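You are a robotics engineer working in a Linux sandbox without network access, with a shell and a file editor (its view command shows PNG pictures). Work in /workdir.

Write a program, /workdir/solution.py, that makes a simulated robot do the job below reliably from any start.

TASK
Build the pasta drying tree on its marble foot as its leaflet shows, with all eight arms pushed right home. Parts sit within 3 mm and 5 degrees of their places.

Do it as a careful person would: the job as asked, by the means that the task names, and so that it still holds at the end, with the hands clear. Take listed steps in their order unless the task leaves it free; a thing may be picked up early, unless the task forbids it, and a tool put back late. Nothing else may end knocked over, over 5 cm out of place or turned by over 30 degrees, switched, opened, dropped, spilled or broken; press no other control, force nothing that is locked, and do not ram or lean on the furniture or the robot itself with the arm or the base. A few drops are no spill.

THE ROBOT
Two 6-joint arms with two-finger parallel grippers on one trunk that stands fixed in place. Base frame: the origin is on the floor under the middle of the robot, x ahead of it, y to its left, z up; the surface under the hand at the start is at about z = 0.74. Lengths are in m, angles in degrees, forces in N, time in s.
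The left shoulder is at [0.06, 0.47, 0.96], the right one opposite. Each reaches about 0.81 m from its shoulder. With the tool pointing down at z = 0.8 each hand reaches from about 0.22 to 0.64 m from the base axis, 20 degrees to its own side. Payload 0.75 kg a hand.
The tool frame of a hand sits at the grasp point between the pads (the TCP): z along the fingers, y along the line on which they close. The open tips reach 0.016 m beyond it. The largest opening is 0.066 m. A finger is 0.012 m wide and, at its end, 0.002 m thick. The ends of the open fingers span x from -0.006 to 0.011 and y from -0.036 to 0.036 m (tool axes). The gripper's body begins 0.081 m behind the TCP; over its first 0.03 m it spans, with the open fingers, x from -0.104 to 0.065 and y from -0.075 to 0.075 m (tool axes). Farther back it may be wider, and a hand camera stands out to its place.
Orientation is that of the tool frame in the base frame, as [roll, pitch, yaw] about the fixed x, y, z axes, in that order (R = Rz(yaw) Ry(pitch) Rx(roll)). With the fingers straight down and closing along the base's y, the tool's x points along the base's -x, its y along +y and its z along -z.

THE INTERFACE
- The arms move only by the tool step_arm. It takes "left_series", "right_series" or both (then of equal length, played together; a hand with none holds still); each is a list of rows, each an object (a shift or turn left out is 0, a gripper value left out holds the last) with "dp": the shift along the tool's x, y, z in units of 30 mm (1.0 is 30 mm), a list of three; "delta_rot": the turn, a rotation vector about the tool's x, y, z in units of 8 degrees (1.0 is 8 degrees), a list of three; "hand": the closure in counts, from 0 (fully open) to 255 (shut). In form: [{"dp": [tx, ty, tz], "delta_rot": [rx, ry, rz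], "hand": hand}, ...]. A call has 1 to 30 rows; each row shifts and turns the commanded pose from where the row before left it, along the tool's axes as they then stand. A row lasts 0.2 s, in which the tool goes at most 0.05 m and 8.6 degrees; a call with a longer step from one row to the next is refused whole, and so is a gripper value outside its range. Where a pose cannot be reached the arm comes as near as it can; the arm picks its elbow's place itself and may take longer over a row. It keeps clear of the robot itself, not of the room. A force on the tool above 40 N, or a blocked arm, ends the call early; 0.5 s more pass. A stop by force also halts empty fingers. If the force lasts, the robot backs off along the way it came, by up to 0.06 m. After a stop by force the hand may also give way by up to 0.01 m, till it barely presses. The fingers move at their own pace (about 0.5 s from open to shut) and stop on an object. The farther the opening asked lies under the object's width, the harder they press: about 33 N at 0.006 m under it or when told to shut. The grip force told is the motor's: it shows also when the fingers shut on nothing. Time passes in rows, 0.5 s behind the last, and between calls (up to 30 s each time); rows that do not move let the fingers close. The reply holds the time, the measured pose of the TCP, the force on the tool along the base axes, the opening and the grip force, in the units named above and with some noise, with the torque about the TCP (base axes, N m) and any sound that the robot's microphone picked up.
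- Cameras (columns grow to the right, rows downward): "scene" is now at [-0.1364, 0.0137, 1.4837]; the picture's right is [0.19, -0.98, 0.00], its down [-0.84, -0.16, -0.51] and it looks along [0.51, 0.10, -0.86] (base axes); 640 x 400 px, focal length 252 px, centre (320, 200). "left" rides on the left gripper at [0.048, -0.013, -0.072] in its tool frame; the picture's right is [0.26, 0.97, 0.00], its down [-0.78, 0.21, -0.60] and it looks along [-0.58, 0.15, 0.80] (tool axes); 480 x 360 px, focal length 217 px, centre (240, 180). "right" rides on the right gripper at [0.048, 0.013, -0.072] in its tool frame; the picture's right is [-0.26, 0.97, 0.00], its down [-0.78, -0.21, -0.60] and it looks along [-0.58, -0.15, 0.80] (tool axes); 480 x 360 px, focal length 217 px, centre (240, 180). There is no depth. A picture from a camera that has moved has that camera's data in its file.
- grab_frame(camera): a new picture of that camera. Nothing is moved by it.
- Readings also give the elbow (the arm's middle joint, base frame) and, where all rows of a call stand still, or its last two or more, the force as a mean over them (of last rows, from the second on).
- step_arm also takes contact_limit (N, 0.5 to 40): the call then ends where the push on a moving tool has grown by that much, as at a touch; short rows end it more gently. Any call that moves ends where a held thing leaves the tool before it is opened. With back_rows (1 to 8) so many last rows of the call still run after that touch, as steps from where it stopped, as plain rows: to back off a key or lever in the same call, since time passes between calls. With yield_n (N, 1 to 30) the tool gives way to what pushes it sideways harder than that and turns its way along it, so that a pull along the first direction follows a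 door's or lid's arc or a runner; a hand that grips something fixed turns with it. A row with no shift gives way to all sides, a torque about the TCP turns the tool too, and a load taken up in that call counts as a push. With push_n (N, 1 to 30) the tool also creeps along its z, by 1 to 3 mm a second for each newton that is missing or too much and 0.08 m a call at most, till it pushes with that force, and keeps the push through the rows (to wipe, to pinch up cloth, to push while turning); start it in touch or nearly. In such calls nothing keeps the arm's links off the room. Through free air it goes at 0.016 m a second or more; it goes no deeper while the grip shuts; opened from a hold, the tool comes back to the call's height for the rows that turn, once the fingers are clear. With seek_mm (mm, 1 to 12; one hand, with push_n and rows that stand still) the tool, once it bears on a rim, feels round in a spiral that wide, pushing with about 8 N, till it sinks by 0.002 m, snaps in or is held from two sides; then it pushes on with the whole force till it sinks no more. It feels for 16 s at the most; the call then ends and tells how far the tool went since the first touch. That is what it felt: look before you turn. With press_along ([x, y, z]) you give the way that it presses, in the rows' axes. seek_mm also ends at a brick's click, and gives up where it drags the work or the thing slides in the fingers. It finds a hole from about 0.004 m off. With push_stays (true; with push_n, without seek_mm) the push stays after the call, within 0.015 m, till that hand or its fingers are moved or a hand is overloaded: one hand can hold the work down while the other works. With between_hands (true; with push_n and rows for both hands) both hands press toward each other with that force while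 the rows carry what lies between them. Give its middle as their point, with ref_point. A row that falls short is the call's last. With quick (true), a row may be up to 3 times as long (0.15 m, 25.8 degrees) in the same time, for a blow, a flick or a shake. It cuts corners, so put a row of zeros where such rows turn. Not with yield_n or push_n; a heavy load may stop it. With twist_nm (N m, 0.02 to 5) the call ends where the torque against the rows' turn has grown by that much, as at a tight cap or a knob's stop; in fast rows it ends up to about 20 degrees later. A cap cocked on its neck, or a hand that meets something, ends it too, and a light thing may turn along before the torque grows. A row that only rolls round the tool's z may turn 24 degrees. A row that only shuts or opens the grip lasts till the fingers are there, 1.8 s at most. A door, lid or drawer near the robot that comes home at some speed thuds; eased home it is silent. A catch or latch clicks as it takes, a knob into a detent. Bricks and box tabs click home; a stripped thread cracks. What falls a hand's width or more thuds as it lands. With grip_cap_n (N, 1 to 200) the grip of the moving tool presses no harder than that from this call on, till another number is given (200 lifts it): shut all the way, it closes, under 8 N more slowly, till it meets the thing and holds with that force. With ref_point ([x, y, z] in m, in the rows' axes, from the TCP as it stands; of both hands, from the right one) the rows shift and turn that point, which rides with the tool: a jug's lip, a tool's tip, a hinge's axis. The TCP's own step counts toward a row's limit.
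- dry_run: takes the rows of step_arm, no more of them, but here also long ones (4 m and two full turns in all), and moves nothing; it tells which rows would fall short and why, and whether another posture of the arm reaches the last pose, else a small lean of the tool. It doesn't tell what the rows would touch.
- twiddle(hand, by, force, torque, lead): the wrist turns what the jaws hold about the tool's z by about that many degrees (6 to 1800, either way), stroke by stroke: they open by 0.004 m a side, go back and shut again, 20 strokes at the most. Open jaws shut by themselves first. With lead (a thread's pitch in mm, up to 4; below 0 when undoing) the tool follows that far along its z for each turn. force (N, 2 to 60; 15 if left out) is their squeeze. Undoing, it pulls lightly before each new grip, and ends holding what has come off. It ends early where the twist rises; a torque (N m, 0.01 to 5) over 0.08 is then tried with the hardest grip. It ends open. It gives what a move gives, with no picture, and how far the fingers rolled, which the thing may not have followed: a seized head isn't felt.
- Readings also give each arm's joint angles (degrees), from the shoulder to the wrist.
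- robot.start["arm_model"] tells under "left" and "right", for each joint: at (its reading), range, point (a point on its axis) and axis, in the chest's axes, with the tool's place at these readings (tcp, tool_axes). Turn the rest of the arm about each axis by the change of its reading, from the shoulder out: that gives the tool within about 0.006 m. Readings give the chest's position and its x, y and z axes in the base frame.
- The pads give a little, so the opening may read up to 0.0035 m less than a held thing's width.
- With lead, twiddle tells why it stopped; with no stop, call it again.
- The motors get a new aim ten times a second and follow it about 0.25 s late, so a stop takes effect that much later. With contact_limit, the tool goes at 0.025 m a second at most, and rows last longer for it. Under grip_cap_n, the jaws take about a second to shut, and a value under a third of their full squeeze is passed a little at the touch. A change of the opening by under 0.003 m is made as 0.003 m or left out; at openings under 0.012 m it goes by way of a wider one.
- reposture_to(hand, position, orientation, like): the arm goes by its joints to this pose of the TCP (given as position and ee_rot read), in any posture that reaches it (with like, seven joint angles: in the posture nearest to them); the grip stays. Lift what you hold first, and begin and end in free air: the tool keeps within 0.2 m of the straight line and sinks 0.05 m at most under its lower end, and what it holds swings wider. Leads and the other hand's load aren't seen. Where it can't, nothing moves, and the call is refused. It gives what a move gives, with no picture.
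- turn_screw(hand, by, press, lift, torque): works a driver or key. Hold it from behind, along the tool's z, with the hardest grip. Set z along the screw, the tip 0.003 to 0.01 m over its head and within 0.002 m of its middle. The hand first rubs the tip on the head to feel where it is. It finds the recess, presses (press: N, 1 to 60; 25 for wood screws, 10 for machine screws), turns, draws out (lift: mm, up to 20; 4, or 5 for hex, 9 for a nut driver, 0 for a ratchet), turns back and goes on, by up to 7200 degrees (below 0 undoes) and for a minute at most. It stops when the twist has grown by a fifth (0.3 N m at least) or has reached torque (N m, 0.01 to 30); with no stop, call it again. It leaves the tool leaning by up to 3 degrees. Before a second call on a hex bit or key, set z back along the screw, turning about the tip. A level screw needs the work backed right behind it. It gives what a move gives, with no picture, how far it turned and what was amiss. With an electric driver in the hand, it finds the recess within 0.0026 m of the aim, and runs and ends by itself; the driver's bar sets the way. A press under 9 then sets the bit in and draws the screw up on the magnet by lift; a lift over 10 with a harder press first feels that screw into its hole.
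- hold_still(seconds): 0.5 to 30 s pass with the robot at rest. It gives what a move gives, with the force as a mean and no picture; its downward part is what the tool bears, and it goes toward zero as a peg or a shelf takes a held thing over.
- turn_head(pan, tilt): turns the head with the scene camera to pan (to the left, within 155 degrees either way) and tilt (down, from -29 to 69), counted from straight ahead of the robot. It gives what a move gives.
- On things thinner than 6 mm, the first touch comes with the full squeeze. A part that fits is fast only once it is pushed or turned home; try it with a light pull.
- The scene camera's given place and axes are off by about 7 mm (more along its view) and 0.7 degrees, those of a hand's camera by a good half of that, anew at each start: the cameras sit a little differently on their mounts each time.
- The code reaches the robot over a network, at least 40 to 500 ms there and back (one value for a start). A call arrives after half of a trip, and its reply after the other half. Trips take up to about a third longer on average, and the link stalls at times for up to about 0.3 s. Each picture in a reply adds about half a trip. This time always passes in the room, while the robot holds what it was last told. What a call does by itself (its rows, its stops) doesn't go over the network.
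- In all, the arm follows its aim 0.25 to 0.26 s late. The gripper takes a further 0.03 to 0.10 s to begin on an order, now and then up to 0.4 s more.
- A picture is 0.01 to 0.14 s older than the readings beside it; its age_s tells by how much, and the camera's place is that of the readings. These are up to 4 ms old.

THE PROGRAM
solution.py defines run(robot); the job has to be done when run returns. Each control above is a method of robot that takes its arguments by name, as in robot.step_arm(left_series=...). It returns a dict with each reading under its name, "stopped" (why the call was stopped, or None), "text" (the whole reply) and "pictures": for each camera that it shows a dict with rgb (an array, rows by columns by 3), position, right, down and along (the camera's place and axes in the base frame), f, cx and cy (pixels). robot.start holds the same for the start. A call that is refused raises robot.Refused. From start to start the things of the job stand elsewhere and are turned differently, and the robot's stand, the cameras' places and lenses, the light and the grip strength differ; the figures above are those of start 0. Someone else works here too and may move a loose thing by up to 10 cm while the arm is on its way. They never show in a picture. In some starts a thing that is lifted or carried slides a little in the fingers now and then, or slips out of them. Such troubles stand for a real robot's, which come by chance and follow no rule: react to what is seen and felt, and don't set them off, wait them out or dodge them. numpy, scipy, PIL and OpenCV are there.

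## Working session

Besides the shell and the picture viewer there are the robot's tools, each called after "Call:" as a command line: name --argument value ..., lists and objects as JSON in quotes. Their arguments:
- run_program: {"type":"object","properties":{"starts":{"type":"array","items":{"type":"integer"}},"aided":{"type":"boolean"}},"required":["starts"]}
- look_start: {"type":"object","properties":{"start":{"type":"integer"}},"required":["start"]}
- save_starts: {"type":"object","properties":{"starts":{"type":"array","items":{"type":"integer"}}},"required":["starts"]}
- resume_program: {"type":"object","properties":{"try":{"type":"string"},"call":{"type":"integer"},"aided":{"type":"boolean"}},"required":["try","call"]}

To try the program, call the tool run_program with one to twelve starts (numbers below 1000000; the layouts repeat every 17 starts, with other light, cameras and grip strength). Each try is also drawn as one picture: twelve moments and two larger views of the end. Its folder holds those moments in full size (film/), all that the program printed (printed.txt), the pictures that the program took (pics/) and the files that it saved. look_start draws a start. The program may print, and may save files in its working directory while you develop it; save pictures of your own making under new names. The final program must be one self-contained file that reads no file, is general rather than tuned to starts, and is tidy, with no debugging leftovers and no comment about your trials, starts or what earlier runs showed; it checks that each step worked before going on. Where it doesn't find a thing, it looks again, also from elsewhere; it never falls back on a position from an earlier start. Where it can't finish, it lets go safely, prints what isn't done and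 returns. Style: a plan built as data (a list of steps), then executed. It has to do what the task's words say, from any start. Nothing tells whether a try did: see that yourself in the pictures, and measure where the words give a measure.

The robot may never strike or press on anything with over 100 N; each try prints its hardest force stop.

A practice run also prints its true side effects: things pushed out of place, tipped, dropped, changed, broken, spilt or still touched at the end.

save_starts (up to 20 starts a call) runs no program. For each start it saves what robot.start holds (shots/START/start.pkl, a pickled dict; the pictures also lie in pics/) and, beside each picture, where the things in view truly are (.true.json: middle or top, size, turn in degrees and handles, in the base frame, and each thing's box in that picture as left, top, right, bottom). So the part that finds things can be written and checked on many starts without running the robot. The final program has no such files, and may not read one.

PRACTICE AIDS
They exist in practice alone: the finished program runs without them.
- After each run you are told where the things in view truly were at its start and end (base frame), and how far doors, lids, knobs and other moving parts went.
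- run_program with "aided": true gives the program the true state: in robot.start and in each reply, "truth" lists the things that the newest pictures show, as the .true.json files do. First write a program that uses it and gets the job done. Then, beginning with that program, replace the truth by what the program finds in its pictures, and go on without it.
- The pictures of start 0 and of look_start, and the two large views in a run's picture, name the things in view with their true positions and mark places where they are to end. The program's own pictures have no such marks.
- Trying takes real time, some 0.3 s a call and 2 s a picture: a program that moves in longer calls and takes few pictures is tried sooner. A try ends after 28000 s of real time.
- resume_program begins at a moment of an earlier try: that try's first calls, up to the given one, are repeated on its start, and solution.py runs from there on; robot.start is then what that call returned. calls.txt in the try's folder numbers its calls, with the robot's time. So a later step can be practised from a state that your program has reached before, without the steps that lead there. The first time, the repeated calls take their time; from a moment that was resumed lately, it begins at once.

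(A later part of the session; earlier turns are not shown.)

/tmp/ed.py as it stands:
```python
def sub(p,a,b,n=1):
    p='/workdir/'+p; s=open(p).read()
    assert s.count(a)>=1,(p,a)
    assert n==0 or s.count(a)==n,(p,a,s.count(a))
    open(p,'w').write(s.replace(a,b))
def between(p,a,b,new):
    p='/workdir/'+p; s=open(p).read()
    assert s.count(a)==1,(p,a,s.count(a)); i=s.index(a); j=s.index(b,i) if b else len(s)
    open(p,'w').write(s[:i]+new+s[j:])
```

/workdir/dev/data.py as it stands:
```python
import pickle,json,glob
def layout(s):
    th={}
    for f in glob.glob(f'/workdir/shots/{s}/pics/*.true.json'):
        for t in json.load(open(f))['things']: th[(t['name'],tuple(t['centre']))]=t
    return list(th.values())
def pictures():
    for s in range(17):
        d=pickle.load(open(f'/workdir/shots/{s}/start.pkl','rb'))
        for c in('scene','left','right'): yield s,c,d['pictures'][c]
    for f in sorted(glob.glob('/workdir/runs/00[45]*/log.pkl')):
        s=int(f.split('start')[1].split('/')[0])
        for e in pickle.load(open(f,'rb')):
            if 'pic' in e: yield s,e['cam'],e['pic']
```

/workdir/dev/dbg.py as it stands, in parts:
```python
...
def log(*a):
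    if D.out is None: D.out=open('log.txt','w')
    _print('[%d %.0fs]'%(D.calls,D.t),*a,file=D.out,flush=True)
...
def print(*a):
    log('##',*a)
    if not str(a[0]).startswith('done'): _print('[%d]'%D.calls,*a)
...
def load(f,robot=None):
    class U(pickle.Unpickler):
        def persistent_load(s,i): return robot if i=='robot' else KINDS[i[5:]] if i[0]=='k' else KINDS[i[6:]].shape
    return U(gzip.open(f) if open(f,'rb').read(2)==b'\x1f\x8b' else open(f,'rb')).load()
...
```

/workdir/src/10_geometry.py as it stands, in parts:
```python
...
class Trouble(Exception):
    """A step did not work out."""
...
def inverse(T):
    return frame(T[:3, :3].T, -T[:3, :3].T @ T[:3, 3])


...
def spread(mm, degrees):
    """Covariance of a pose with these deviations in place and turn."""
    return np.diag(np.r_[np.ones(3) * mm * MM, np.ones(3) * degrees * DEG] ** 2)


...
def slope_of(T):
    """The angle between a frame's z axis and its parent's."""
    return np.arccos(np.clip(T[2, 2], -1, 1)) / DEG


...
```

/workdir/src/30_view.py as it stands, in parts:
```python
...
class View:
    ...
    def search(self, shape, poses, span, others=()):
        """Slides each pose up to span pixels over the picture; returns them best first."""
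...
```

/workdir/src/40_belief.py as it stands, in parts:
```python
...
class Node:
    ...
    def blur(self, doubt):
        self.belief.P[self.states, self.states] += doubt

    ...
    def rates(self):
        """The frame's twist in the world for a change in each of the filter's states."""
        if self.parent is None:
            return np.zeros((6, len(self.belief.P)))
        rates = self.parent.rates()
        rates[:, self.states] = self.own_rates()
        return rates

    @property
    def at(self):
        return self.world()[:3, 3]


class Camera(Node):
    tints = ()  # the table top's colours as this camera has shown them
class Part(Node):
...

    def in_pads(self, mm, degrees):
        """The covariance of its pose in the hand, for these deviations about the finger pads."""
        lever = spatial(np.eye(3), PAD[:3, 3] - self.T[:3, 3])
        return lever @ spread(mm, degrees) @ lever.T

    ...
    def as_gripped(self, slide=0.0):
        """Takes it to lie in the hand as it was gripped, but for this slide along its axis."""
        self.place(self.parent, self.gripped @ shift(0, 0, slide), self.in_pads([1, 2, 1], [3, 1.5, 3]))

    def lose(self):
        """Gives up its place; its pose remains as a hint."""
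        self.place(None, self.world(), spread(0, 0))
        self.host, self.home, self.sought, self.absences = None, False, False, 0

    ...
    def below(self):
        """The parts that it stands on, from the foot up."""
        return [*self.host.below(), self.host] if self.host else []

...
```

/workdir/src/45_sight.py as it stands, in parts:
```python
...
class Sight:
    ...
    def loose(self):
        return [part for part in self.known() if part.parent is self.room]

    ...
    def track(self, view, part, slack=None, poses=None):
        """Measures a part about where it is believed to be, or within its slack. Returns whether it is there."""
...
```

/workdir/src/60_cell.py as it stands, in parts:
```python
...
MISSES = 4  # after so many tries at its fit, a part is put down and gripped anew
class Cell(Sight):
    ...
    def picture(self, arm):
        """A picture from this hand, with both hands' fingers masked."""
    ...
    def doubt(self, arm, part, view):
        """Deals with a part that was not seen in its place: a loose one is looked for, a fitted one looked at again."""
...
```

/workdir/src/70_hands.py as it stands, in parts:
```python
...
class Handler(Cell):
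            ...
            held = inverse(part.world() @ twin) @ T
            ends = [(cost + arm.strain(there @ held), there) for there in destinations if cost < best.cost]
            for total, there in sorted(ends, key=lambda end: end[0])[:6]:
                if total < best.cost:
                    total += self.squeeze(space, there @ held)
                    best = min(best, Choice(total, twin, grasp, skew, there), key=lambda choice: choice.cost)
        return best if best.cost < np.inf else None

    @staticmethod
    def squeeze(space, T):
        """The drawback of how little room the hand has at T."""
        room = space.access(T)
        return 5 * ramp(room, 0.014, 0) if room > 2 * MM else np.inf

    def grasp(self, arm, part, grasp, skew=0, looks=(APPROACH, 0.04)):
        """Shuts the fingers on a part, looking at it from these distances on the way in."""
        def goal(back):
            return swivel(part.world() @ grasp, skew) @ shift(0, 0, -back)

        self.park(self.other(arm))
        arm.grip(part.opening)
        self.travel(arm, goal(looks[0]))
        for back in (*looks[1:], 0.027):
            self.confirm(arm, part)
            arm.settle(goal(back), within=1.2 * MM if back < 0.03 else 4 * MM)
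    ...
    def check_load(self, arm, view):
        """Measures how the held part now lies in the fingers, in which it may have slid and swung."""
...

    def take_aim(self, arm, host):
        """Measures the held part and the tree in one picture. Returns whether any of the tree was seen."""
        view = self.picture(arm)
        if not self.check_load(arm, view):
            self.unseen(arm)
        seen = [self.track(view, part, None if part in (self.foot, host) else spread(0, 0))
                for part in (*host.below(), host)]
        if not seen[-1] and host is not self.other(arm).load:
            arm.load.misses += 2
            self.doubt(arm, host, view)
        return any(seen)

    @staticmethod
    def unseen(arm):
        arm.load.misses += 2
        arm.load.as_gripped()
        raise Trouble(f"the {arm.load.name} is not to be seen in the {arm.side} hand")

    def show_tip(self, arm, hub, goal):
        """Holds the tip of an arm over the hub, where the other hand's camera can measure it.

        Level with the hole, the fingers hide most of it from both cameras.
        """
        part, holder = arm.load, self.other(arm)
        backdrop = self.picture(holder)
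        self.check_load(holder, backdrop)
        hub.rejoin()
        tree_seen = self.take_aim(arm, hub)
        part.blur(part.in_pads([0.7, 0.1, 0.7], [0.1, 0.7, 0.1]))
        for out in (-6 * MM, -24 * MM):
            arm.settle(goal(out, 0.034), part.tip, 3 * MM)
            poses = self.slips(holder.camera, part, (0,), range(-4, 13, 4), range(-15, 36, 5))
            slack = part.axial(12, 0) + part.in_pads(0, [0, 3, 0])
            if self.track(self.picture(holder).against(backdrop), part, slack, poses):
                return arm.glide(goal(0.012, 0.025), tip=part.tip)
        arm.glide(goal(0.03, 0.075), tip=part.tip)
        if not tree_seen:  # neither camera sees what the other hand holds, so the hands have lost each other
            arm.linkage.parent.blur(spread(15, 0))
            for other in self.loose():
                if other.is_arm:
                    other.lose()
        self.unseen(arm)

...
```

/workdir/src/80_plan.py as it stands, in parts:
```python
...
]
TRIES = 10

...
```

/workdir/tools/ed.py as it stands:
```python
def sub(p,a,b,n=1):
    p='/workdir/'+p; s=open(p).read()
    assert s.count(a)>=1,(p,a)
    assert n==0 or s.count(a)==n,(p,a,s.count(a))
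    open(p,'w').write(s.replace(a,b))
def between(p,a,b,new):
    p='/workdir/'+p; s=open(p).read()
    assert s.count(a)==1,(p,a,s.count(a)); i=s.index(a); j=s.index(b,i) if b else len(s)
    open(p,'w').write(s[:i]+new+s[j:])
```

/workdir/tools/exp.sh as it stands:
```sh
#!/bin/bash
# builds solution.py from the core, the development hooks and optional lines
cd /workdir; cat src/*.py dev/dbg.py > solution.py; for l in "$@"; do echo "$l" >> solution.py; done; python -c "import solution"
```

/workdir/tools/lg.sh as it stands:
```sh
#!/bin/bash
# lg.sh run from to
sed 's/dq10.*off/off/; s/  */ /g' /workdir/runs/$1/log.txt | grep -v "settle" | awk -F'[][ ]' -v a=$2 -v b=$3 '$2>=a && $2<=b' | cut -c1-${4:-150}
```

```bash
cd /workdir && python - <<'E'
import sys; sys.path.insert(0,'tools')
from ed import sub,between
sub('src/70_hands.py',"""        if not self.check_load(arm, view):
            self.unseen(arm)
""","""        if not self.check_load(arm, view) or arm.load.swung:
            self.distrust(arm)
""")
between('src/70_hands.py','    @staticmethod\n    def unseen','    def show_tip','''    @staticmethod
    def distrust(arm):
        """Gives up what was measured of a held part; an arm is then put down and gripped anew."""
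        part = arm.load
        part.misses += MISSES if part.is_arm else 2
        part.as_gripped()
        raise Trouble(f"the {part.name} is not seen to lie right in the {arm.side} hand")

''')
sub('src/70_hands.py',"        self.unseen(arm)\n","        self.distrust(arm)\n")
sub('src/40_belief.py','''    def in_pads(self''','''    @property
    def swung(self):
        """Whether a held arm has swung so far in the fingers that the hand's camera sees little but its end."""
        return self.is_arm and slope_of(inverse(self.gripped) @ self.T) > 13

    def in_pads(self''')
E
tools/exp.sh "MAXFAIL=20" "D.resume='/workdir/runs/040_start237/state0384.pkl'" "D.stop_after=12"
```

```text
(no output)
```

Call:
resume_program --try "040_start237" --call 384 --aided true

```text
start 237: the program ran to its end; ended at 865 s after 47 calls; force stops 0; side effects: none; picture: runs/043_start237/film.png
truly, at the start (base frame, m): marble foot middle [0.446, 0.03, 0.76], turned 91.0 degrees; tall column middle [0.539, 0.313, 0.812], turned -162.0 degrees; dark hub middle [0.423, 0.214, 0.765], turned 167.0 degrees; short spacer middle [0.338, 0.171, 0.767], turned 78.0 degrees; teal hub middle [0.538, 0.204, 0.765], turned 109.0 degrees; ball finial middle [0.425, 0.326, 0.766], turned 158.0 degrees; drying arm middle [0.324, -0.3, 0.761], turned 0.0 degrees; drying arm middle [0.359, -0.297, 0.761], turned 0.0 degrees; drying arm middle [0.394, -0.294, 0.761], turned 0.0 degrees; drying arm middle [0.429, -0.291, 0.761], turned 0.0 degrees; drying arm middle [0.464, -0.288, 0.761], turned 0.0 degrees; drying arm middle [0.499, -0.285, 0.761], turned 0.0 degrees; drying arm middle [0.533, -0.282, 0.761], turned 0.0 degrees; drying arm middle [0.568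, -0.279, 0.761], turned 0.0 degrees; arm rest middle [0.446, -0.29, 0.75], turned -85.0 degrees; leaflet middle [0.699, -0.22, 0.873], turned -90.0 degrees
truly, at the end (base frame, m): marble foot middle [0.424, 0.011, 0.76], turned 135.0 degrees; tall column middle [0.424, 0.011, 0.838], turned 134.0 degrees; dark hub middle [0.424, 0.011, 0.921], turned 43.0 degrees; short spacer middle [0.424, 0.011, 0.959], turned 42.0 degrees; teal hub middle [0.424, 0.011, 0.997], turned 41.0 degrees; ball finial middle [0.425, 0.326, 0.766], turned 158.0 degrees; drying arm middle [0.421, -0.07, 0.919], turned 92.0 degrees; drying arm middle [0.505, 0.008, 0.919], turned 178.0 degrees; drying arm middle [0.426, 0.093, 0.919], turned -92.0 degrees; drying arm middle [0.342, 0.014, 0.919], turned -1.0 degrees; drying arm middle [0.361, -0.041, 0.995], turned 40.0 degrees; drying arm middle [0.508, -0.283, 0.761], turned -180.0 degrees; drying arm middle [0.543, -0.281, 0.761], turned 89.0 degrees; drying arm middle [0.577, -0.277, 0.761], turned 174.0 degrees
[431] not done: push arm 1 of 4 home in the teal hub
[431] calls 431 pics 10 cpu 5
```

```bash
cd /workdir && tools/lg.sh 043_start237 400 470 170 | grep -v " pic "
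```

```text
[402 813s] GRASPED right arm 5 (0,) w 8.6 tilt 35 [-0.7 -0. -0.2 -0. -0.1 -0.1] q [ 38. 50. 75. -27. 78. 139.]
[406 823s] track teal hub OK 0.96/206 0.96/206 [ 0. -0.1 0. -0.2 0. 0. ]
[407 823s] track arm 5 OK 0.98/49 0.98/51 [ 0.7 0.4 -0. 0.4 -0.5 0.1]
[407 823s] track foot OK 0.95/19 [-4.3 0. -1.9 -0.1 0.4 0. ]
[407 823s] track column OK 0.98/94 [ 0.6 -0.2 -0.1 0. 0. 3.1]
[407 823s] track dark hub OK 0.90/107 [-0.8 0.3 -0.8 0. -0.7 2.6]
[407 823s] track spacer OK 0.97/30 [-0. 0.2 0.9 -0.1 0.1 -0. ]
[407 823s] track teal hub OK 1.00/30 [ 0.2 -0.3 0.3 0.1 0.1 -0. ]
[409 827s] track arm 5 OK 0.83/48 0.88/48 [-0.1 -0.2 0.8 -0.4 0.5 -0. ]
[414 834s] track arm 5 OK 0.93/75 0.96/75 [ 0.2 0.1 -0.2 0.2 -0.3 -0. ]
[414 834s] track foot OK 1.00/21 [ 0.3 -0.3 0.1 -0. -0. -0.2]
[414 834s] track column OK 0.92/144 [-0.1 0.1 0. 0.1 0.1 2.2]
[414 834s] track dark hub OK 0.97/36 [ 0.3 -0.3 0.1 0. 0. -0. ]
[414 834s] track teal hub OK 0.96/49 [-0.1 0.2 0.3 -0.1 -0.2 0. ]
[419 842s] push right [0.4 0.9 0.6 0. 0. 0. ] F [ -8.3 -14.2 -4. ] other [-0. 0. 0.] off [-0.6 -0.6 15.1]
[420 843s] push right [ 0.5 0.5 0.4 -0.1 -0. 0. ] F [ -9. -14.2 -5.6] other [0. 0. 0.] off [-0.4 -0.2 9.3]
[421 845s] push right [-1.9 -0.4 -1. -0.1 0.3 -0.1] F [-13.6 -20.3 -5. ] other [ 1.8 1.2 -0.1] off [ 0.6 -1.6 -0.1]
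[422 845s] track arm 5 OK 0.89/57 0.89/56 [-0.1 -0.1 0.2 0.2 -0.2 -0.2]
[422 845s] track teal hub OK 0.95/21 [-0.4 0.7 0.3 0.1 -0. 0. ]
[422 845s] PRESSED arm 5 [ 0.6 -0.9 0.1 0.6 0. 0. ]
[426 851s] track teal hub OK 0.94/121 [ 0.4 -0.3 -0.1 -0.1 -0.1 -0.1]
[426 851s] track arm 5 OK 0.99/109 [-1. 0.5 0.5 0.1 0.4 -0.8]
[426 851s] PROUD arm 5 0.4 [ 1.5 -0.9 0.4 0.7 1.4 -0.3] foot [424, 11, 760] y135 t0 | column [424, 11, 839] y134 t0 | dark hub [424, 11, 922] y42 t0 | spacer [424, 11, 96
[426 851s] ## done: push arm 1 of 4 home in the teal hub
[431 865s] ## not done: push arm 1 of 4 home in the teal hub
[431 865s] ## calls 431 pics 10 cpu 5
```

```bash
cd /workdir && cat > /tmp/hook.py <<'E'
_l=load
def load(f,r):
    b,x=_l(f,r); b.right.load.gripped=_l('/workdir/runs/040_start237/pic092.pkl')[0].right.load.T; return b,x
E
tools/exp.sh "MAXFAIL=20" "D.resume='/workdir/runs/040_start237/state0416.pkl'" "D.stop_after=12" "$(cat /tmp/hook.py)"
```

```text
(no output)
```

Call:
resume_program --try "040_start237" --call 416 --aided true

```text
start 237: the program ran to its end; ended at 934 s after 48 calls; force stops 0; side effects: none; picture: runs/044_start237/film.png
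truly, at the start (base frame, m): marble foot middle [0.446, 0.03, 0.76], turned 91.0 degrees; tall column middle [0.539, 0.313, 0.812], turned -162.0 degrees; dark hub middle [0.423, 0.214, 0.765], turned 167.0 degrees; short spacer middle [0.338, 0.171, 0.767], turned 78.0 degrees; teal hub middle [0.538, 0.204, 0.765], turned 109.0 degrees; ball finial middle [0.425, 0.326, 0.766], turned 158.0 degrees; drying arm middle [0.324, -0.3, 0.761], turned 0.0 degrees; drying arm middle [0.359, -0.297, 0.761], turned 0.0 degrees; drying arm middle [0.394, -0.294, 0.761], turned 0.0 degrees; drying arm middle [0.429, -0.291, 0.761], turned 0.0 degrees; drying arm middle [0.464, -0.288, 0.761], turned 0.0 degrees; drying arm middle [0.499, -0.285, 0.761], turned 0.0 degrees; drying arm middle [0.533, -0.282, 0.761], turned 0.0 degrees; drying arm middle [0.568, -0.279, 0.761], turned 0.0 degrees; arm rest middle [0.446, -0.29, 0.75], turned -85.0 degrees; leaflet middle [0.699, -0.22, 0.873], turned -90.0 degrees
truly, at the end (base frame, m): marble foot middle [0.425, 0.014, 0.76], turned 136.0 degrees; tall column middle [0.425, 0.014, 0.838], turned 134.0 degrees; dark hub middle [0.425, 0.014, 0.921], turned 43.0 degrees; short spacer middle [0.425, 0.014, 0.959], turned 44.0 degrees; teal hub middle [0.425, 0.014, 0.997], turned 45.0 degrees; ball finial middle [0.425, 0.326, 0.766], turned 158.0 degrees; drying arm middle [0.423, -0.068, 0.919], turned 89.0 degrees; drying arm middle [0.506, 0.011, 0.919], turned 179.0 degrees; drying arm middle [0.427, 0.095, 0.919], turned -92.0 degrees; drying arm middle [0.343, 0.016, 0.919], turned -1.0 degrees; drying arm middle [0.368, -0.044, 0.995], turned 45.0 degrees; drying arm middle [0.507, -0.284, 0.761], turned 99.0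 degrees; drying arm middle [0.542, -0.281, 0.761], turned 45.0 degrees; drying arm middle [0.577, -0.277, 0.761], turned 90.0 degrees
[419] trouble (push arm 1 of 4 home in the teal hub): the arm 5 is not seen to lie right in the right hand
[464] not done: push arm 1 of 4 home in the teal hub
[464] calls 464 pics 13 cpu 6
```

```bash
cd /workdir && tools/lg.sh 044_start237 400 520 170 | grep -v " pic "; tools/exp.sh "MAXFAIL=20" "D.resume='/workdir/runs/040_start235/state0150.pkl'" "D.stop_after=6"
```

```text
[418 839s] track teal hub OK 0.93/202 0.94/202 [-0. 0. 0. 0.1 0. -0. ]
[419 839s] track arm 5 NO 0.24/17 0.64/42 [ 312.5 -69.5 1072.6]
[419 839s] track arm 5 NO 0.24/17 0.51/94 [ 312.5 -69.5 1072.6]
[419 839s] ## trouble (push arm 1 of 4 home in the teal hub): the arm 5 is not seen to lie right in the right hand
[419 839s] SET DOWN arm 5 [ 468. -308.9 761. ]
[423 853s] push right [ 1.8 0.2 4. -0.1 -0.4 -0.2] F [-16.7 -11.9 10.9] other [0. 0. 0.] off 
[427 858s] track arm 5 OK 1.00/146 [-0.5 -0.4 -0.5 0. -0.2 0.1]
[430 868s] track arm 5 OK 1.00/117 [ 1.5 4.3 0.9 0.8 -0.5 0.1]
[432 873s] track arm 5 OK 0.99/162 [ 0.4 -0.9 -0.4 -0.4 3.2 -0. ]
[434 879s] track arm 5 OK 0.99/150 [-0.7 -1.1 0.3 -0.1 0.3 -0. ]
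[436 882s] track arm 5 OK 1.00/141 [ 0.2 -0.2 -0.2 0.1 -0.1 -0. ]
[439 887s] GRASPED right arm 5 (0,) w 8.6 tilt 35 [-1. -0. -0.4 -0. -0.1 -0. ] q [ 36. 49. 78. -27. 76. 138.]
[442 895s] track teal hub OK 0.94/202 0.94/202 [-0. 0. 0. 0.1 0. 0. ]
[443 895s] track arm 5 OK 0.94/52 0.96/51 [ 0.8 0.5 -0.1 0.5 -0.6 0.2]
[443 895s] track foot OK 1.00/19 [ 0.3 0.3 0.5 0.1 -0. 0. ]
[443 895s] track column OK 0.97/91 [-0.1 0.1 -0.1 0.1 0.1 -0. ]
[443 895s] track dark hub OK 0.96/99 [ 0.2 0.3 -0.4 0.1 -0.2 0. ]
[443 895s] track spacer OK 0.97/30 [0. 0. 0.4 0. 0. 0. ]
[443 895s] track teal hub OK 1.00/21 [-0.1 -0.1 0.3 0. 0.1 -0.1]
[445 899s] track arm 5 OK 0.98/47 0.98/47 [ 0.1 0.3 -0.4 -0.3 0.3 -0. ]
[449 905s] track arm 5 OK 0.99/75 0.99/76 [ 0.2 0. -0.1 0.1 -0.1 -0. ]
[449 905s] track foot OK 0.96/23 [-0.2 0.3 0. 0. 0. 0.1]
[449 905s] track column OK 0.73/109 0.73/109 [-0.2 0.1 -0. -0. 0. 1.6]
[449 905s] track dark hub OK 0.97/32 [-0.1 0.1 0.1 -0. -0. -0.1]
[449 905s] track teal hub OK 0.96/45 [-0.2 0.2 0.3 -0.1 -0.1 0. ]
[452 910s] push right [ 0.2 1.2 0.8 0.2 -0.1 -0.1] F [ -7.2 -15. -4.9] other [ 0. 0.1 -0. ] off [-0.6 -0.9 15.1]
[453 912s] push right [ 0.2 0.7 0.3 0.3 -0.1 0.1] F [ -8.6 -13.5 -5.6] other [ 0.1 -0.1 0.2] off [ 0.3 -0.4 9.5]
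[454 914s] push right [-1.7 -0.4 0.1 0. 0.2 -0.2] F [-12.6 -18.8 -4.5] other [ 1.9 1.4 -0.3] off [-0.4 -1.4 0. ]
[455 914s] track arm 5 OK 0.94/54 0.93/55 [ 0.1 0. 0.3 0.1 -0. -0.2]
[455 914s] track teal hub OK 0.95/19 [-0.1 0.1 0.3 0. -0.1 0. ]
[455 914s] PRESSED arm 5 [-0.5 -1.3 -0. 0.6 -0.1 -0.2]
[459 919s] track teal hub OK 0.95/122 [ 0.2 -0.1 -0.3 -0.2 -0.1 0. ]
[459 919s] track arm 5 OK 0.98/109 [-1.2 0.9 0.4 0.1 0.4 -1.2]
[459 919s] PROUD arm 5 0.3 [ 1.6 -1.3 0.3 1.1 1.5 -0.3] foot [425, 14, 760] y136 t0 | column [425, 14, 839] y135 t0 | dark hub [425, 13, 922] y42 t0 | spacer [425, 13, 96
[459 919s] ## done: push arm 1 of 4 home in the teal hub
[464 934s] ## not done: push arm 1 of 4 home in the teal hub
[464 934s] ## calls 464 pics 13 cpu 6
```

Call:
resume_program --try "040_start235" --call 150 --aided true

```text
start 235: the program ran to its end; ended at 694 s after 180 calls; force stops 0; side effects: none; picture: runs/045_start235/film.png
truly, at the start (base frame, m): marble foot middle [0.543, 0.048, 0.76], turned -77.0 degrees; tall column middle [0.46, 0.29, 0.812], turned -79.0 degrees; dark hub middle [0.576, 0.351, 0.765], turned 170.0 degrees; short spacer middle [0.594, 0.256, 0.767], turned -32.0 degrees; teal hub middle [0.478, 0.194, 0.765], turned 51.0 degrees; ball finial middle [0.371, 0.295, 0.766], turned 179.0 degrees; drying arm middle [0.392, -0.176, 0.761], turned 0.0 degrees; drying arm middle [0.424, -0.19, 0.761], turned 0.0 degrees; drying arm middle [0.456, -0.204, 0.761], turned 0.0 degrees; drying arm middle [0.488, -0.218, 0.761], turned 0.0 degrees; drying arm middle [0.52, -0.232, 0.761], turned 0.0 degrees; drying arm middle [0.552, -0.246, 0.761], turned 0.0 degrees; drying arm middle [0.584, -0.26, 0.761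], turned 0.0 degrees; drying arm middle [0.616, -0.274, 0.761], turned 0.0 degrees; arm rest middle [0.504, -0.225, 0.75], turned -114.0 degrees
truly, at the end (base frame, m): marble foot middle [0.495, 0.07, 0.76], turned -172.0 degrees; tall column middle [0.495, 0.07, 0.839], turned -173.0 degrees; dark hub middle [0.495, 0.07, 0.921], turned 97.0 degrees; short spacer middle [0.389, 0.381, 0.767], turned -150.0 degrees; teal hub middle [0.466, 0.399, 0.765], turned -91.0 degrees; ball finial middle [0.386, 0.276, 0.766], turned -120.0 degrees; drying arm middle [0.43, 0.12, 0.919], turned -38.0 degrees; drying arm middle [0.446, 0.006, 0.919], turned 52.0 degrees; drying arm middle [0.457, -0.204, 0.761], turned 154.0 degrees; drying arm middle [0.489, -0.218, 0.761], turned 154.0 degrees; drying arm middle [0.521, -0.232, 0.761], turned 154.0 degrees; drying arm middle [0.553, -0.246, 0.761], turned 154.0 degrees; drying arm middle [0.585, -0.26, 0.761], turned 154.0 degrees; drying arm middle [0.617, -0.274, 0.761], turned 154.0 degrees
[177] trouble (push arm 1 of 4 home in the dark hub): the arm 6 is not seen to lie right in the right hand
[217] trouble (push arm 1 of 4 home in the dark hub): the arm 6 does not go into its fit
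[225] trouble (push arm 1 of 4 home in the dark hub): the arm 6 is not seen to lie right in the right hand
[330] not done: push arm 2 of 4 home in the dark hub
[330] calls 330 pics 44 cpu 18
```

```bash
cd /workdir && tools/lg.sh 045_start235 165 300 170 | grep -v " pic " | grep -v ident | head -80
```

```text
[168 347s] GRASPED right arm 6 (0,) w 8.8 tilt 35 [-0.3 0. 0.6 -0. -0.2 -0. ] q [ 32. 26. 127. 97. 17. -129.]
[171 356s] track dark hub OK 0.97/189 0.97/189 [ 0. 0.1 0. 0. -0. 0. ]
[172 356s] track arm 6 OK 0.98/59 0.98/59 [ 1.1 0.9 -0.5 1. -0.9 0.4]
[172 356s] track foot NO 0.34/27 0.58/93 [503.9 69.7 739.7]
[172 356s] track column OK 0.57/226 0.56/226 [-10.8 4.6 0.2 0. 0.3 5.2]
[172 356s] track dark hub NO 0.30/64 0.30/64 [503.5 69. 895.8]
[174 360s] track arm 6 NO 0.41/51 0.46/56 [439.6 -3.8 953.5]
[176 363s] track arm 6 NO 0.41/56 0.48/61 [450.6 7.6 952.8]
[177 366s] ## trouble (push arm 1 of 4 home in the dark hub): the arm 6 is not seen to lie right in the right hand
[177 366s] SET DOWN arm 6 [ 374.5 -161.2 761. ]
[180 376s] push right [ 2.1 0.6 3.4 0.2 -0.6 -0.3] F [-9.2 -6.5 12.1] other [0. 0. 0.] off 
[184 381s] track arm 6 OK 0.97/144 [ 0.3 0. 0.3 -0.9 -0.1 0.1]
[186 387s] track arm 6 OK 0.97/155 [ 0.6 0.1 -0.1 0.2 0.3 0.2]
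[188 393s] track arm 6 OK 1.00/174 [ 2. 0.1 -0.2 -0.2 -0.4 0. ]
[191 402s] track arm 6 OK 0.99/151 [-0.8 0. 0. 0.1 0.3 -0. ]
[193 404s] track arm 6 OK 1.00/141 [-0.1 -0.2 0.2 -0.1 -0.3 -0. ]
[198 414s] GRASPED right arm 6 (0,) w 8.8 tilt 35 [-0.8 0. 0.1 -0. -0. -0. ] q [ 32. 27. 126. 97. 18. -129.]
[201 422s] track dark hub OK 0.95/188 0.96/188 [ 0. 0. -0. 0. -0. -0.1]
[202 422s] track arm 6 OK 0.97/58 0.97/59 [ 0.9 0.7 -0.8 0.8 -0.7 0.3]
[202 422s] track foot NO 0.33/54 0.54/71 [503.7 69.2 739.7]
[202 422s] track column NO 0.60/228 0.61/228 [503.8 69.2 765.7]
[202 422s] track dark hub NO 0.41/80 0.37/35 [503.3 69.1 895.9]
[204 427s] track arm 6 OK 0.36/56 0.59/58 [18.8 19.1 -2. -1. 0.9 -0.2]
[207 431s] track arm 6 OK 0.69/52 0.94/77 [-16.5 -19.3 -0.7 0.6 -0.6 -0.1]
[207 431s] track foot NO 0.38/37 0.58/84 [503.5 68.5 739.8]
[207 431s] track column OK 0.80/76 [-0.4 0.2 -0. -0.1 -0.1 0.1]
[207 431s] track dark hub NO 0.13/30 0.13/30 [502.9 68.3 896.1]
[209 434s] track arm 6 OK 0.99/77 0.99/77 [-0. -0. 0. -0. -0. -0.]
[209 434s] track foot NO 0.24/34 0.56/70 [503.5 68.4 739.8]
[209 434s] track column OK 0.67/122 0.67/122 [-0.2 -0.2 0.1 -0. -0. 0.2]
[209 434s] track dark hub NO 0.06/35 0.06/35 [502.9 68.2 896.2]
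[214 443s] push right [ 2.1 -2.8 -1.6 -0.3 -0. -0.5] F [-15.5 -16.5 -1.2] other [ 1.7 2. -0.2] off [ 0.9 2.3 19.5]
[215 448s] rock right [ 0.9 -2.5 -2.6 0. 0.4 -0.5] F [-12.8 -14.3 0. ] other [-0.2 -0.1 0. ] off [ 1.9 1.3 19.8]
[217 452s] ## trouble (push arm 1 of 4 home in the dark hub): the arm 6 does not go into its fit
[219 454s] track dark hub OK 0.97/188 0.97/188 [-0. -0. -0. 0. 0. -0.]
[220 454s] track arm 6 OK 1.00/59 0.98/59 [-0.2 -0.4 -0.1 0.4 -0.3 -0.2]
[220 454s] track foot OK 0.27/24 0.65/66 [-20.2 8.7 -1.1 -0.1 0.2 -5.2]
[220 454s] track column OK 0.75/212 0.75/212 [ 0.3 0.2 0.1 -0.2 -0. -0.4]
[220 454s] track dark hub NO 0.42/36 0.42/36 [503.8 69. 896.3]
[222 458s] track arm 6 NO 0.33/49 0.41/70 [438.7 -6.5 953.1]
[224 461s] track arm 6 NO 0.36/70 0.43/86 [453.2 9.4 955.4]
[225 464s] ## trouble (push arm 1 of 4 home in the dark hub): the arm 6 is not seen to lie right in the right hand
[225 464s] SET DOWN arm 6 [ 378. -160. 762.2]
[228 474s] push right [ 2. -0.1 2.3 0.2 -0.2 -0.6] F [-0.5 -0.3 7.9] other [0. 0. 0.] off 
[232 479s] track arm 6 OK 0.98/144 [ 0.2 -0.1 -0.2 -0.6 0.2 0.3]
[234 485s] track arm 6 OK 0.97/154 [-0. 0.3 -0.2 0.2 0.4 0.2]
[236 490s] track arm 6 OK 0.99/175 [ 1.2 0. -0.5 -0.2 -0.4 -0. ]
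[239 500s] track arm 6 OK 0.99/151 [-0. 0.2 0.3 0.2 0.1 -0. ]
[241 502s] track arm 6 OK 0.98/143 [-0.3 -0.2 -0.3 -0.1 -0.1 0. ]
[244 508s] GRASPED right arm 6 (0,) w 8.8 tilt 35 [ 2. 0. 0.3 -0. 0.4 0. ] q [ 33. 27. 126. 98. 17. -130.]
[247 517s] track dark hub OK 0.93/184 0.96/184 [-0. 0.1 0. 0. -0. -0.1]
[248 517s] track arm 6 OK 0.99/69 0.99/69 [ 1.3 1. -0.1 1. -0.8 0.1]
[248 517s] track foot OK 0.76/25 0.96/25 [-8.3 1.8 2.7 0.3 -0.1 0.3]
[248 517s] track column OK 0.88/180 [-0.3 0.6 -0.3 0. 0. 0.3]
[248 517s] track dark hub NO 0.28/90 0.28/90 [502.6 68.7 896.9]
[250 521s] track arm 6 OK 0.98/66 0.97/66 [ 9.6 -3. 0.3 -0.9 0.7 -0.9]
[256 530s] track arm 6 OK 0.91/77 0.91/76 [-0.2 -0.3 -0.1 0.3 -0.2 0. ]
[256 530s] track foot OK 0.97/29 [-0.2 0.7 0.3 0.1 -0. 0.1]
[256 530s] track column OK 0.90/92 [ 0.1 -0.1 0. -0. 0. 0. ]
[256 530s] track dark hub OK 0.82/34 [ 0.6 -1.2 0.7 -0. -0.2 -0.4]
[260 537s] push right [ 0.7 0.1 -0.4 0.1 0. -0.3] F [-11.6 -14.6 -2.9] other [ 0.8 0.9 -0. ] off [ 0.4 -0.1 16.7]
[261 539s] push right [ 0.8 0.1 -0.1 0.1 -0.2 -0.2] F [-12.6 -17. -1.8] other [0. 0. 0.] off [ 0.4 0.2 10.7]
[262 541s] push right [-1.2 -2.4 -1.6 -0.4 0.2 -0.2] F [-19.8 -25.5 1.3] other [3.4 3.8 0.1] off [ 1.1 -1. 4.9]
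[263 546s] rock right [-1. -0.5 -1.1 0.1 0.4 -0.3] F [-15.3 -17.8 -1.1] other [-1.3 -1.2 -0.2] off [ 0.5 -1.4 1.7]
[264 546s] track arm 6 OK 0.90/63 0.92/64 [-0.6 -0.8 0.2 0.3 -0.3 -0.3]
[264 546s] track dark hub NO 0.80/15 [504.4 71.2 897. ]
[265 548s] push right [-1. -1.7 -0.8 -0. 0.4 -0.5] F [-19.9 -23.8 1.4] other [1.4 1.3 0.3] off [ 0.9 -1.2 -0.2]
[266 549s] push right [-1. -1.6 -1.2 -0.1 0.4 -0.5] F [-19.3 -23.5 -0.6] other [0.3 0.2 0.1] off [ 1.3 -1.4 -4. ]
[267 554s] rock right [-1.5 -1. -1.3 -0.2 0.4 -0.1] F [-19.2 -23.6 -0.3] other [-0.2 0. 0. ] off [ 1.3 -1.7 -4.2]
[268 555s] push right [-1.8 -1.9 -2.2 -0.5 0.3 -0.1] F [-20.1 -22.7 0. ] other [ 0.2 0.3 -0. ] off [ 2.1 -1.1 -6.9]
[269 560s] rock right [-1.5 -1.9 -2.8 -0.5 0.4 -0.3] F [-18.8 -23.9 -0.8] other [-0.2 -0.1 0.1] off [ 2.6 -1.1 -7.3]
[270 560s] track arm 6 OK 0.56/64 0.90/51 [-5.7 -6.5 2.9 0.8 -0.6 -0.6]
[270 560s] PRESSED arm 6 [-0.4 -1.3 1.3 1.5 0.5 0.1]
[274 565s] track dark hub OK 0.85/114 [-0.2 0.6 1. 0.1 0.1 -0.8]
[274 565s] track arm 6 OK 0.96/109 [-0.4 1.4 1.4 -0.4 0.9 -0.9]
[274 565s] PROUD arm 6 -1.1 [ 0.8 -0.9 -1.1 0.7 0.9 -0.3] foot [493, 64, 760] y-87 t0 | column [493, 64, 839] y-87 t0 | dark hub [494, 65, 923] y-178 t1 | d22
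[274 565s] ## done: push arm 1 of 4 home in the dark hub
[281 586s] track dark hub OK 0.95/214 [ 4. 4.2 -0.7 0.6 0.6 3. ]
[281 586s] track column OK 1.00/35 [ 0.1 -0. -0. 0.1 -0. 0.1]
[281 586s] truth foot [493, 64, 760] y-87 t0 | column [493, 64, 838] y-87 t0 | dark hub [493, 64, 921] y-178 t0 | d22
```

```bash
cd /workdir && python - <<'E'
import sys; sys.path.insert(0,'tools')
from ed import sub,between
between('src/70_hands.py','    def take_aim(self','    @staticmethod\n    def distrust','''    def take_aim(self, arm, host):
        """Measures the held part and the tree in one picture."""
        view = self.picture(arm)
        if not self.check_load(arm, view) or arm.load.swung:
            self.distrust(arm)
        for part in host.below():
            self.track(view, part, None if part is self.foot else spread(0, 0))
        if not self.track(view, host) and host is not self.other(arm).load:
            arm.load.misses += 2
            self.doubt(arm, host, view)

''')
sub('src/70_hands.py',"        tree_seen = self.take_aim(arm, hub)\n","        self.take_aim(arm, hub)\n")
between('src/70_hands.py',"        if not tree_seen:","        self.distrust(arm)\n\n    def enter","""        arm.linkage.parent.blur(spread(15, 0))  # the hands may be mistaken about each other, and so about the rack
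        for other in self.loose():
            if other.is_arm:
                other.lose()
""")
E
cat > /tmp/t4.py <<'E'
import glob,re,collections
tot=0
for f in sorted(glob.glob('runs/03[3-9]_*/log.txt')+glob.glob('runs/040_*/log.txt')):
    if '235' in f or '237' in f: continue
    for l in open(f):
        m=re.search(r' pic (\d+) (\w+)',l)
        if m: n,cam=int(m[1]),m[2]
        m=re.search(r'track ([a-z \d]+) OK ((?:\S+/\d+ )+)\[(.*)\]',l)
        if m:
            tot+=1
            fs=[(float(a),int(b)) for a,b in (x.split('/') for x in m[2].split())]
            if max(s for s,c in fs)<0.63: print(f.split('/')[1],n,cam,m[1],fs,re.sub(' +',' ',m[3]))
print(tot)
E
python /tmp/t4.py
```

```text
033_start142 62 left arm 5 [(0.59, 46), (0.61, 46)] -2.3 -0.5 -0.2 -0.8 0.9 -0.2
033_start65 63 left arm 2 [(0.62, 120), (0.57, 159)] -1.4 -0.4 -1.2 -0.1 0.4 0.1
033_start65 75 left arm 2 [(0.59, 98), (0.59, 93)] -6.4 0.3 -9.7 0.6 0.7 -0.4
033_start65 75 left arm 4 [(0.45, 159), (0.61, 152)] -4.5 2.1 0. -0.1 0.1 0.7
033_start65 77 left arm 2 [(0.53, 93), (0.61, 154)] -9.1 -2. -0.4 0. 0. 2.7
034_start32 238 left arm 1 [(0.47, 85), (0.61, 83)] -8.6 -6.4 -1.6 -3.2 1.9 0.9
034_start41 144 left arm 4 [(0.46, 111), (0.61, 119)]  2.3 -2.6 6.9 -0.3 -3.6 -3.4
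034_start46 224 left arm 2 [(0.58, 174), (0.58, 175)]  3. 0.5 1.6 -6.2 -6.6 -3.8
034_start46 330 left arm 1 [(0.48, 176), (0.6, 174)] -0.5 1.4 3.6 5.2 -1.1 -0.4
037_start200 98 right column [(0.61, 130), (0.61, 130)]  0.3 -0.5 0.6 -0. -0.1 0.4
037_start204 128 right dark hub [(0.6, 129), (0.6, 129)] -0.5 0.2 -0.4 -0.1 -0.2 2.4
037_start209 90 right column [(0.59, 108), (0.59, 108)]  0.2 -0.4 0. -0. -0. -0.1
038_start214 62 left arm 3 [(0.56, 182), (0.57, 182)]  0.4 0.1 -0.3 0. 0. 0. 
038_start216 84 right column [(0.61, 98), (0.61, 98)]  0.2 -0. 0. -0. -0. 0.2
038_start218 19 left arm 5 [(0.6, 178), (0.61, 178)]  0.1 0.1 -0.2 0. 0. -0. 
038_start218 68 right arm 6 [(0.58, 179), (0.54, 177)]  1.3 1.6 0.7 -0.1 -0.1 0.1
038_start218 103 left arm 1 [(0.59, 49), (0.61, 49)] -1.3 -1. 0.9 -0.5 0.3 -0.1
038_start218 112 right column [(0.6, 116), (0.6, 116)]  0.2 -0.1 0. 0.1 0. -0.1
038_start218 171 left arm 7 [(0.61, 56), (0.61, 56)]  0.1 -0.5 -0.5 -1. 0.7 -0.2
038_start219 63 left arm 7 [(0.36, 45), (0.51, 53)]  3.9 3.7 3.7 0.6 -0.7 -0. 
040_start231 44 right column [(0.62, 139), (0.62, 139)]  0.1 -0.1 -0.1 -0. 0. 0. 
040_start253 8 right arm 1 [(0.49, 136), (0.62, 127)] -2.5 8.5 -0.2 0.2 0.1 -0.4
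11145
```

```bash
cd /workdir && for r in 229 231 233; do echo == $r; n=$(grep -m1 "foot slipped" runs/040_start$r/printed.txt | sed 's/^\[\([0-9]*\).*/\1/'); tools/lg.sh 040_start$r $((n-6)) $((n+12)) 200 | grep -v "ident\| pic " | head -12; done; cat runs/040_start230/printed.txt | cut -c1-150
```

```text
== 229
[73 146s] GRASPED left foot () w 15.8 tilt 35 [ 0.2 0. 0. 0. 0. -0. ] q [-62. 57. 57. 0. 30. 2.]
[74 150s] TEXT step_arm ['stopped in row 15 (left hand): the held thing left the tool; the commanded pose is now the measured one']
[76 153s] ## trouble (bring the foot within reach): the foot slipped in the left hand
[79 163s] track column OK 0.86/284 [ 1. 1.2 3.6 0.4 -0.1 0.2]
[79 163s] track spacer OK 0.94/196 [ 0.4 1.2 0.1 0.3 0.1 -0.6]
[79 163s] track finial OK 0.81/144 [-0.1 0.3 -0. -0. -0. -0.1]
[79 163s] workplace [360. -50. 740.] foot [360.3 -70.9 740. ] table [220. 595. 590.]
[82 171s] track foot OK 1.00/90 [-0.2 1.3 1.6 0.3 -0.1 0. ]
[82 171s] track foot OK 1.00/90 [-0. -0. 0.1 0. -0. -0.9]
[82 171s] reconsider foot [ 0.1 -0. 0. 0. -0. 0. ]
[86 176s] track foot OK 1.00/84 [-0.8 -0.4 -0.1 -0. 0.2 -0.2]
== 231
[58 150s] track foot OK 0.98/81 [-0.1 0.1 -0.1 0. 0. 0.6]
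[58 150s] track foot OK 0.98/81 [ 0. 0. -0. 0. 0. -0.9]
[58 150s] reconsider foot [ 0. -0. 0. 0. 0. 1.7]
[61 155s] GRASPED left foot () w 15.8 tilt 35 [-0.5 -0. -0.6 0. -0.2 -0. ] q [-46. 64. 43. 38. 56. -68.]
[62 159s] TEXT step_arm ['stopped in row 19 (left hand): the held thing left the tool; the commanded pose is now the measured one']
[64 161s] ## trouble (bring the foot within reach): the foot slipped in the left hand
[66 166s] track column OK 0.95/300 [ 0.8 -1. 0.4 -0.1 -0. -0.2]
[66 166s] workplace [500. 70. 740.] foot [526.9 78.7 740. ] table [375. 755. 765.]
[68 171s] track foot OK 0.99/90 [-0.8 0.7 -0.3 0.1 -0. 1. ]
[70 173s] track foot OK 0.99/82 [ 0.1 0.4 0.2 0. -0. 0.5]
[73 178s] GRASPED left foot () w 15.8 tilt 35 [-0.1 -0. -0.6 0. 0.1 0. ] q [-49. 50. 73. 44. 38. -71.]
== 233
[150 356s] track foot OK 0.99/86 [-0. -0.3 0.1 -0.1 -0. -0.2]
[153 363s] GRASPED right foot () w 15.8 tilt 35 [ 0.7 0. 0.9 0. -0.2 -0. ] q [ 29. 47. 77. 39. 60. -106.]
[154 368s] TEXT step_arm ['stopped in row 21 (right hand): the held thing left the tool; the commanded pose is now the measured one']
[156 371s] ## trouble (bring the foot within reach): the foot slipped in the right hand
[158 377s] track spacer OK 0.80/128 [ 1. -2.8 -2.5 -0.2 0.3 -0.4]
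[158 377s] workplace [390. -30. 740.] foot [409.7 -67.7 740. ] table [230. 610. 620.]
[162 392s] track teal hub OK 0.97/255 [ 0.3 -0.5 0.4 -0.1 -0.1 -0.1]
[162 392s] track column OK 0.91/281 [ 0.4 0.4 0.7 0.3 -0.1 -0.6]
[162 392s] track teal hub OK 0.97/255 [ 0. -0. 0. -0. -0. 0.]
[162 392s] track finial OK 0.94/108 [-1. 1.3 0.2 0. -0.2 0.1]
[162 392s] ## trouble (bring the foot within reach): the dark hub is no longer where it was
[162 392s] workplace [390. -30. 740.] foot [409.7 -67.7 740. ] table [230. 610. 620.]
[119] trouble (put the dark hub on the column): the dark hub slipped in the left hand
[142] trouble (put the dark hub on the column): the column was not seen where it should be
[148] trouble (put the dark hub on the column): the column was not seen where it should be
[178] trouble (put the dark hub on the column): the column was not seen where it should be
[182] trouble (put the dark hub on the column): the column was not seen where it should be
[416] trouble (push arm 4 of 4 home in the dark hub): the arm 5 does not go into its fit
[477] trouble (put the teal hub on the spacer): the teal hub was not seen where it should be
[647] trouble (push arm 3 of 4 home in the teal hub): the arm 2 does not go into its fit
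[764] calls 764 pics 168 cpu 83
```

```bash
cd /workdir && tools/lg.sh 040_start230 108 215 190 | grep -v "ident.*NO" | head -120
```

```text
[108 218s] pic 26 left
[108 218s] track foot OK 1.00/26 [ 0.2 -0.2 0.2 -0.1 -0. 0. ]
[108 218s] track column OK 0.90/183 [-0. -0.3 0. 0.3 0.1 -0.4]
[108 218s] PROUD column 0.1 [-0. -0.1 0.1 0.2 0.1 -0.3] foot [419, -32, 760] y179 t0 | column [420, -32, 838] y-91 t0
[108 218s] ## done: put the column on the foot
[110 224s] pic 27 left
[110 224s] track dark hub OK 0.93/239 [-0. 1.4 -0.8 0.3 0. 0.1]
[112 226s] pic 28 left
[112 226s] track dark hub OK 0.97/237 [-0.2 0.4 0. 0.1 0. -0. ]
[115 232s] GRASPED left dark hub (0,) w 55.4 tilt 35 [2.3 0. 1.2 0. 0.3 0. ] q [-39. 52. 72. 19. 23. -23.]
[117 237s] TEXT step_arm ['stopped in row 8 (left hand): the held thing left the tool; the commanded pose is now the measured one']
[119 239s] ## trouble (put the dark hub on the column): the dark hub slipped in the left hand
[121 242s] pic 29 left
[121 242s] track finial OK 0.92/113 [ 0.1 -0.3 -0.5 -0.1 -0. -0.2]
[121 242s] ident dark hub OK 0.90/233 [538.7 100.1 768. ]
[123 248s] pic 30 left
[123 248s] track dark hub OK 0.85/264 [-0.1 1.2 -0.4 0.1 0.2 -0.1]
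[125 254s] pic 31 left
[125 254s] track dark hub OK 0.85/253 [-1.2 -0.8 -0.6 -0.1 0.1 0. ]
[127 258s] pic 32 left
[127 258s] track dark hub OK 0.90/228 [ 0.4 0.3 0.1 0.2 -0. -0. ]
[130 262s] pic 33 left
[130 262s] track dark hub OK 0.92/227 [-1. 0.6 -0.4 0.2 0.1 -0.1]
[135 270s] GRASPED left dark hub (0,) w 55.4 tilt 15 [ 2.6 0. 2.6 -0. 0.2 -0.1] q [-38. 60. 47. -0. 59. 11.]
[139 282s] pic 34 left
[139 282s] track dark hub OK 0.85/191 0.85/191 [ 0. 0.9 1.1 0.1 -0. 0.2]
[142 296s] pic 35 left
[142 296s] track column OK 0.80/71 [ 1.3 -1. 1.7 -0.3 -0. 0. ]
[142 296s] ## trouble (put the dark hub on the column): the column was not seen where it should be
[145 310s] pic 36 left
[145 310s] track dark hub OK 0.86/192 0.86/192 [-0. 0. -0.1 0. 0. -0. ]
[148 323s] pic 37 left
[148 323s] track column OK 0.79/70 0.77/70 [ 0.5 -0.2 -0.3 -0. 0. -0.1]
[148 323s] ## trouble (put the dark hub on the column): the column was not seen where it should be
[148 323s] SET DOWN dark hub [530. 220. 768.]
[151 335s] pic 38 left
[151 335s] track dark hub OK 0.82/193 0.82/193 [ 0.1 0.1 0.2 0.2 -0.1 -0.1]
[153 339s] push left [ 0.2 -0.7 3.7 0. 0.1 0.2] F [-14.6 8.8 8.3] other [0. 0. 0.] off 
[157 344s] pic 39 left
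[157 344s] track dark hub OK 0.90/228 [-1.1 -1.3 -1.9 -0.2 -0.4 -0.5]
[160 352s] pic 40 left
[160 352s] track dark hub OK 0.88/219 [ 2.3 1.7 0.3 0.2 -0.2 -0.1]
[162 357s] pic 41 left
[162 357s] track dark hub OK 0.85/260 [-0.4 -0.6 -0.3 -0.2 0.3 -0.2]
[164 362s] pic 42 left
[164 362s] track dark hub OK 0.93/215 [-1.2 -0.1 -1.5 -0. 0.1 -0.1]
[166 364s] pic 43 left
[166 364s] track dark hub OK 0.94/185 [-0.1 0.1 -0.1 -0.1 0. -0. ]
[172 374s] GRASPED left dark hub (0,) w 55.4 tilt 25 [ 2.2 -0. -2. -0. 0.1 0. ] q [-41. 54. 62. 28. 71. 69.]
[176 386s] pic 44 left
[176 386s] track dark hub OK 0.74/135 0.74/135 [-0.6 0.1 0.1 0.1 0.5 0.1]
[176 386s] track column NO 0.83/12 [419.2 -30. 766.1]
[178 390s] pic 45 left
[178 390s] track column OK 0.85/74 [ 1. -1.1 1. -0.2 -0.1 0. ]
[178 390s] ## trouble (put the dark hub on the column): the column was not seen where it should be
[180 395s] pic 46 left
[180 395s] track dark hub OK 0.77/135 0.77/135 [-0. 0. 0. 0. -0. -0.]
[180 395s] track column NO 0.44/27 0.56/43 [419.2 -30. 766.1]
[182 399s] pic 47 left
[182 399s] track column OK 0.81/75 [ 0.5 -0.6 0.7 -0.1 -0.1 -0.1]
[182 399s] ## trouble (put the dark hub on the column): the column was not seen where it should be
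[182 399s] SET DOWN dark hub [530. 220. 768.]
[184 405s] pic 48 left
[184 405s] track dark hub OK 0.77/135 0.78/135 [ 0.1 0. -0.3 0.3 -0.1 0.1]
[186 409s] push left [ 1.6 -0.3 2.7 -0. -0.3 0.3] F [-19.8 7.3 6. ] other [0. 0. 0.] off 
[190 414s] pic 49 left
[190 414s] track dark hub OK 0.90/212 [-0. -0.8 0.4 0.2 0.8 0.1]
[192 418s] pic 50 left
[192 418s] track dark hub OK 0.85/262 [ 0.4 -0.1 -0.3 -0.1 -0.1 -0.1]
[194 423s] pic 51 left
[194 423s] track dark hub OK 0.86/219 [-0.1 -1.7 0.3 -0.2 -0.1 -0. ]
[197 431s] pic 52 left
[197 431s] track dark hub OK 0.96/238 [ 0.4 0.2 -0.8 -0. 0.1 0. ]
[199 434s] pic 53 left
[199 434s] track dark hub OK 0.97/230 [-0.1 0.2 -0.1 0. 0. -0. ]
[205 443s] GRASPED left dark hub (0,) w 55.4 tilt 45 [ 0.6 0. -0.3 0. 0.1 0. ] q [-11. 63. 53. -41. 83. -59.]
[209 453s] pic 54 left
[209 453s] track dark hub OK 0.90/178 0.90/178 [ 0.2 0.1 0.4 -0.1 -0.3 -0.1]
[209 453s] track column OK 0.94/54 [-5.9 -0.3 -0.8 0.4 0.4 -0.4]
[211 456s] pic 55 left
[211 456s] track dark hub OK 0.90/178 0.89/178 [-0. 0. 0. -0. -0. -0.]
[211 456s] track column OK 0.98/48 [ 0.2 -0.1 0.3 0.1 -0.1 -0. ]
[215 463s] push left [-0.2 0.2 -2.2 0.2 -0.2 -0.4] F [ 3.8 -2.4 5.7] other [0. 0. 0.] off [-0.2 -0.2 6.8]
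```

```bash
cd /workdir && sed -i 's/^TRIES = 10/TRIES = 15/' src/80_plan.py && tools/exp.sh "MAXFAIL=25" && export OMP_NUM_THREADS=1 OPENBLAS_NUM_THREADS=1 && timeout 500 python dev/fake.py 3 2>&1 | tail -5
```

```text
3 11s calls 374 out 5 foot [411.  25.] W [360. -10.] | l:spacer t25 s0.6 | l:finial t5 s0.5 | r:foot t25 s0.1 | l:column t35 s0.7 | l:dark hub t15 s0.7 | r:arm 1 t25 s1.2 | r:arm 2 t25 s0.7 | r:arm 3 t35 s1.4 | l:spacer t25 s0.7 | l:teal hub t35 s0.7 | l:finial t26 s0.8
```

```bash
cd /workdir && tools/exp.sh "MAXFAIL=25" && tail -2 solution.py
```

```text
MAXFAIL=10
MAXFAIL=25
```

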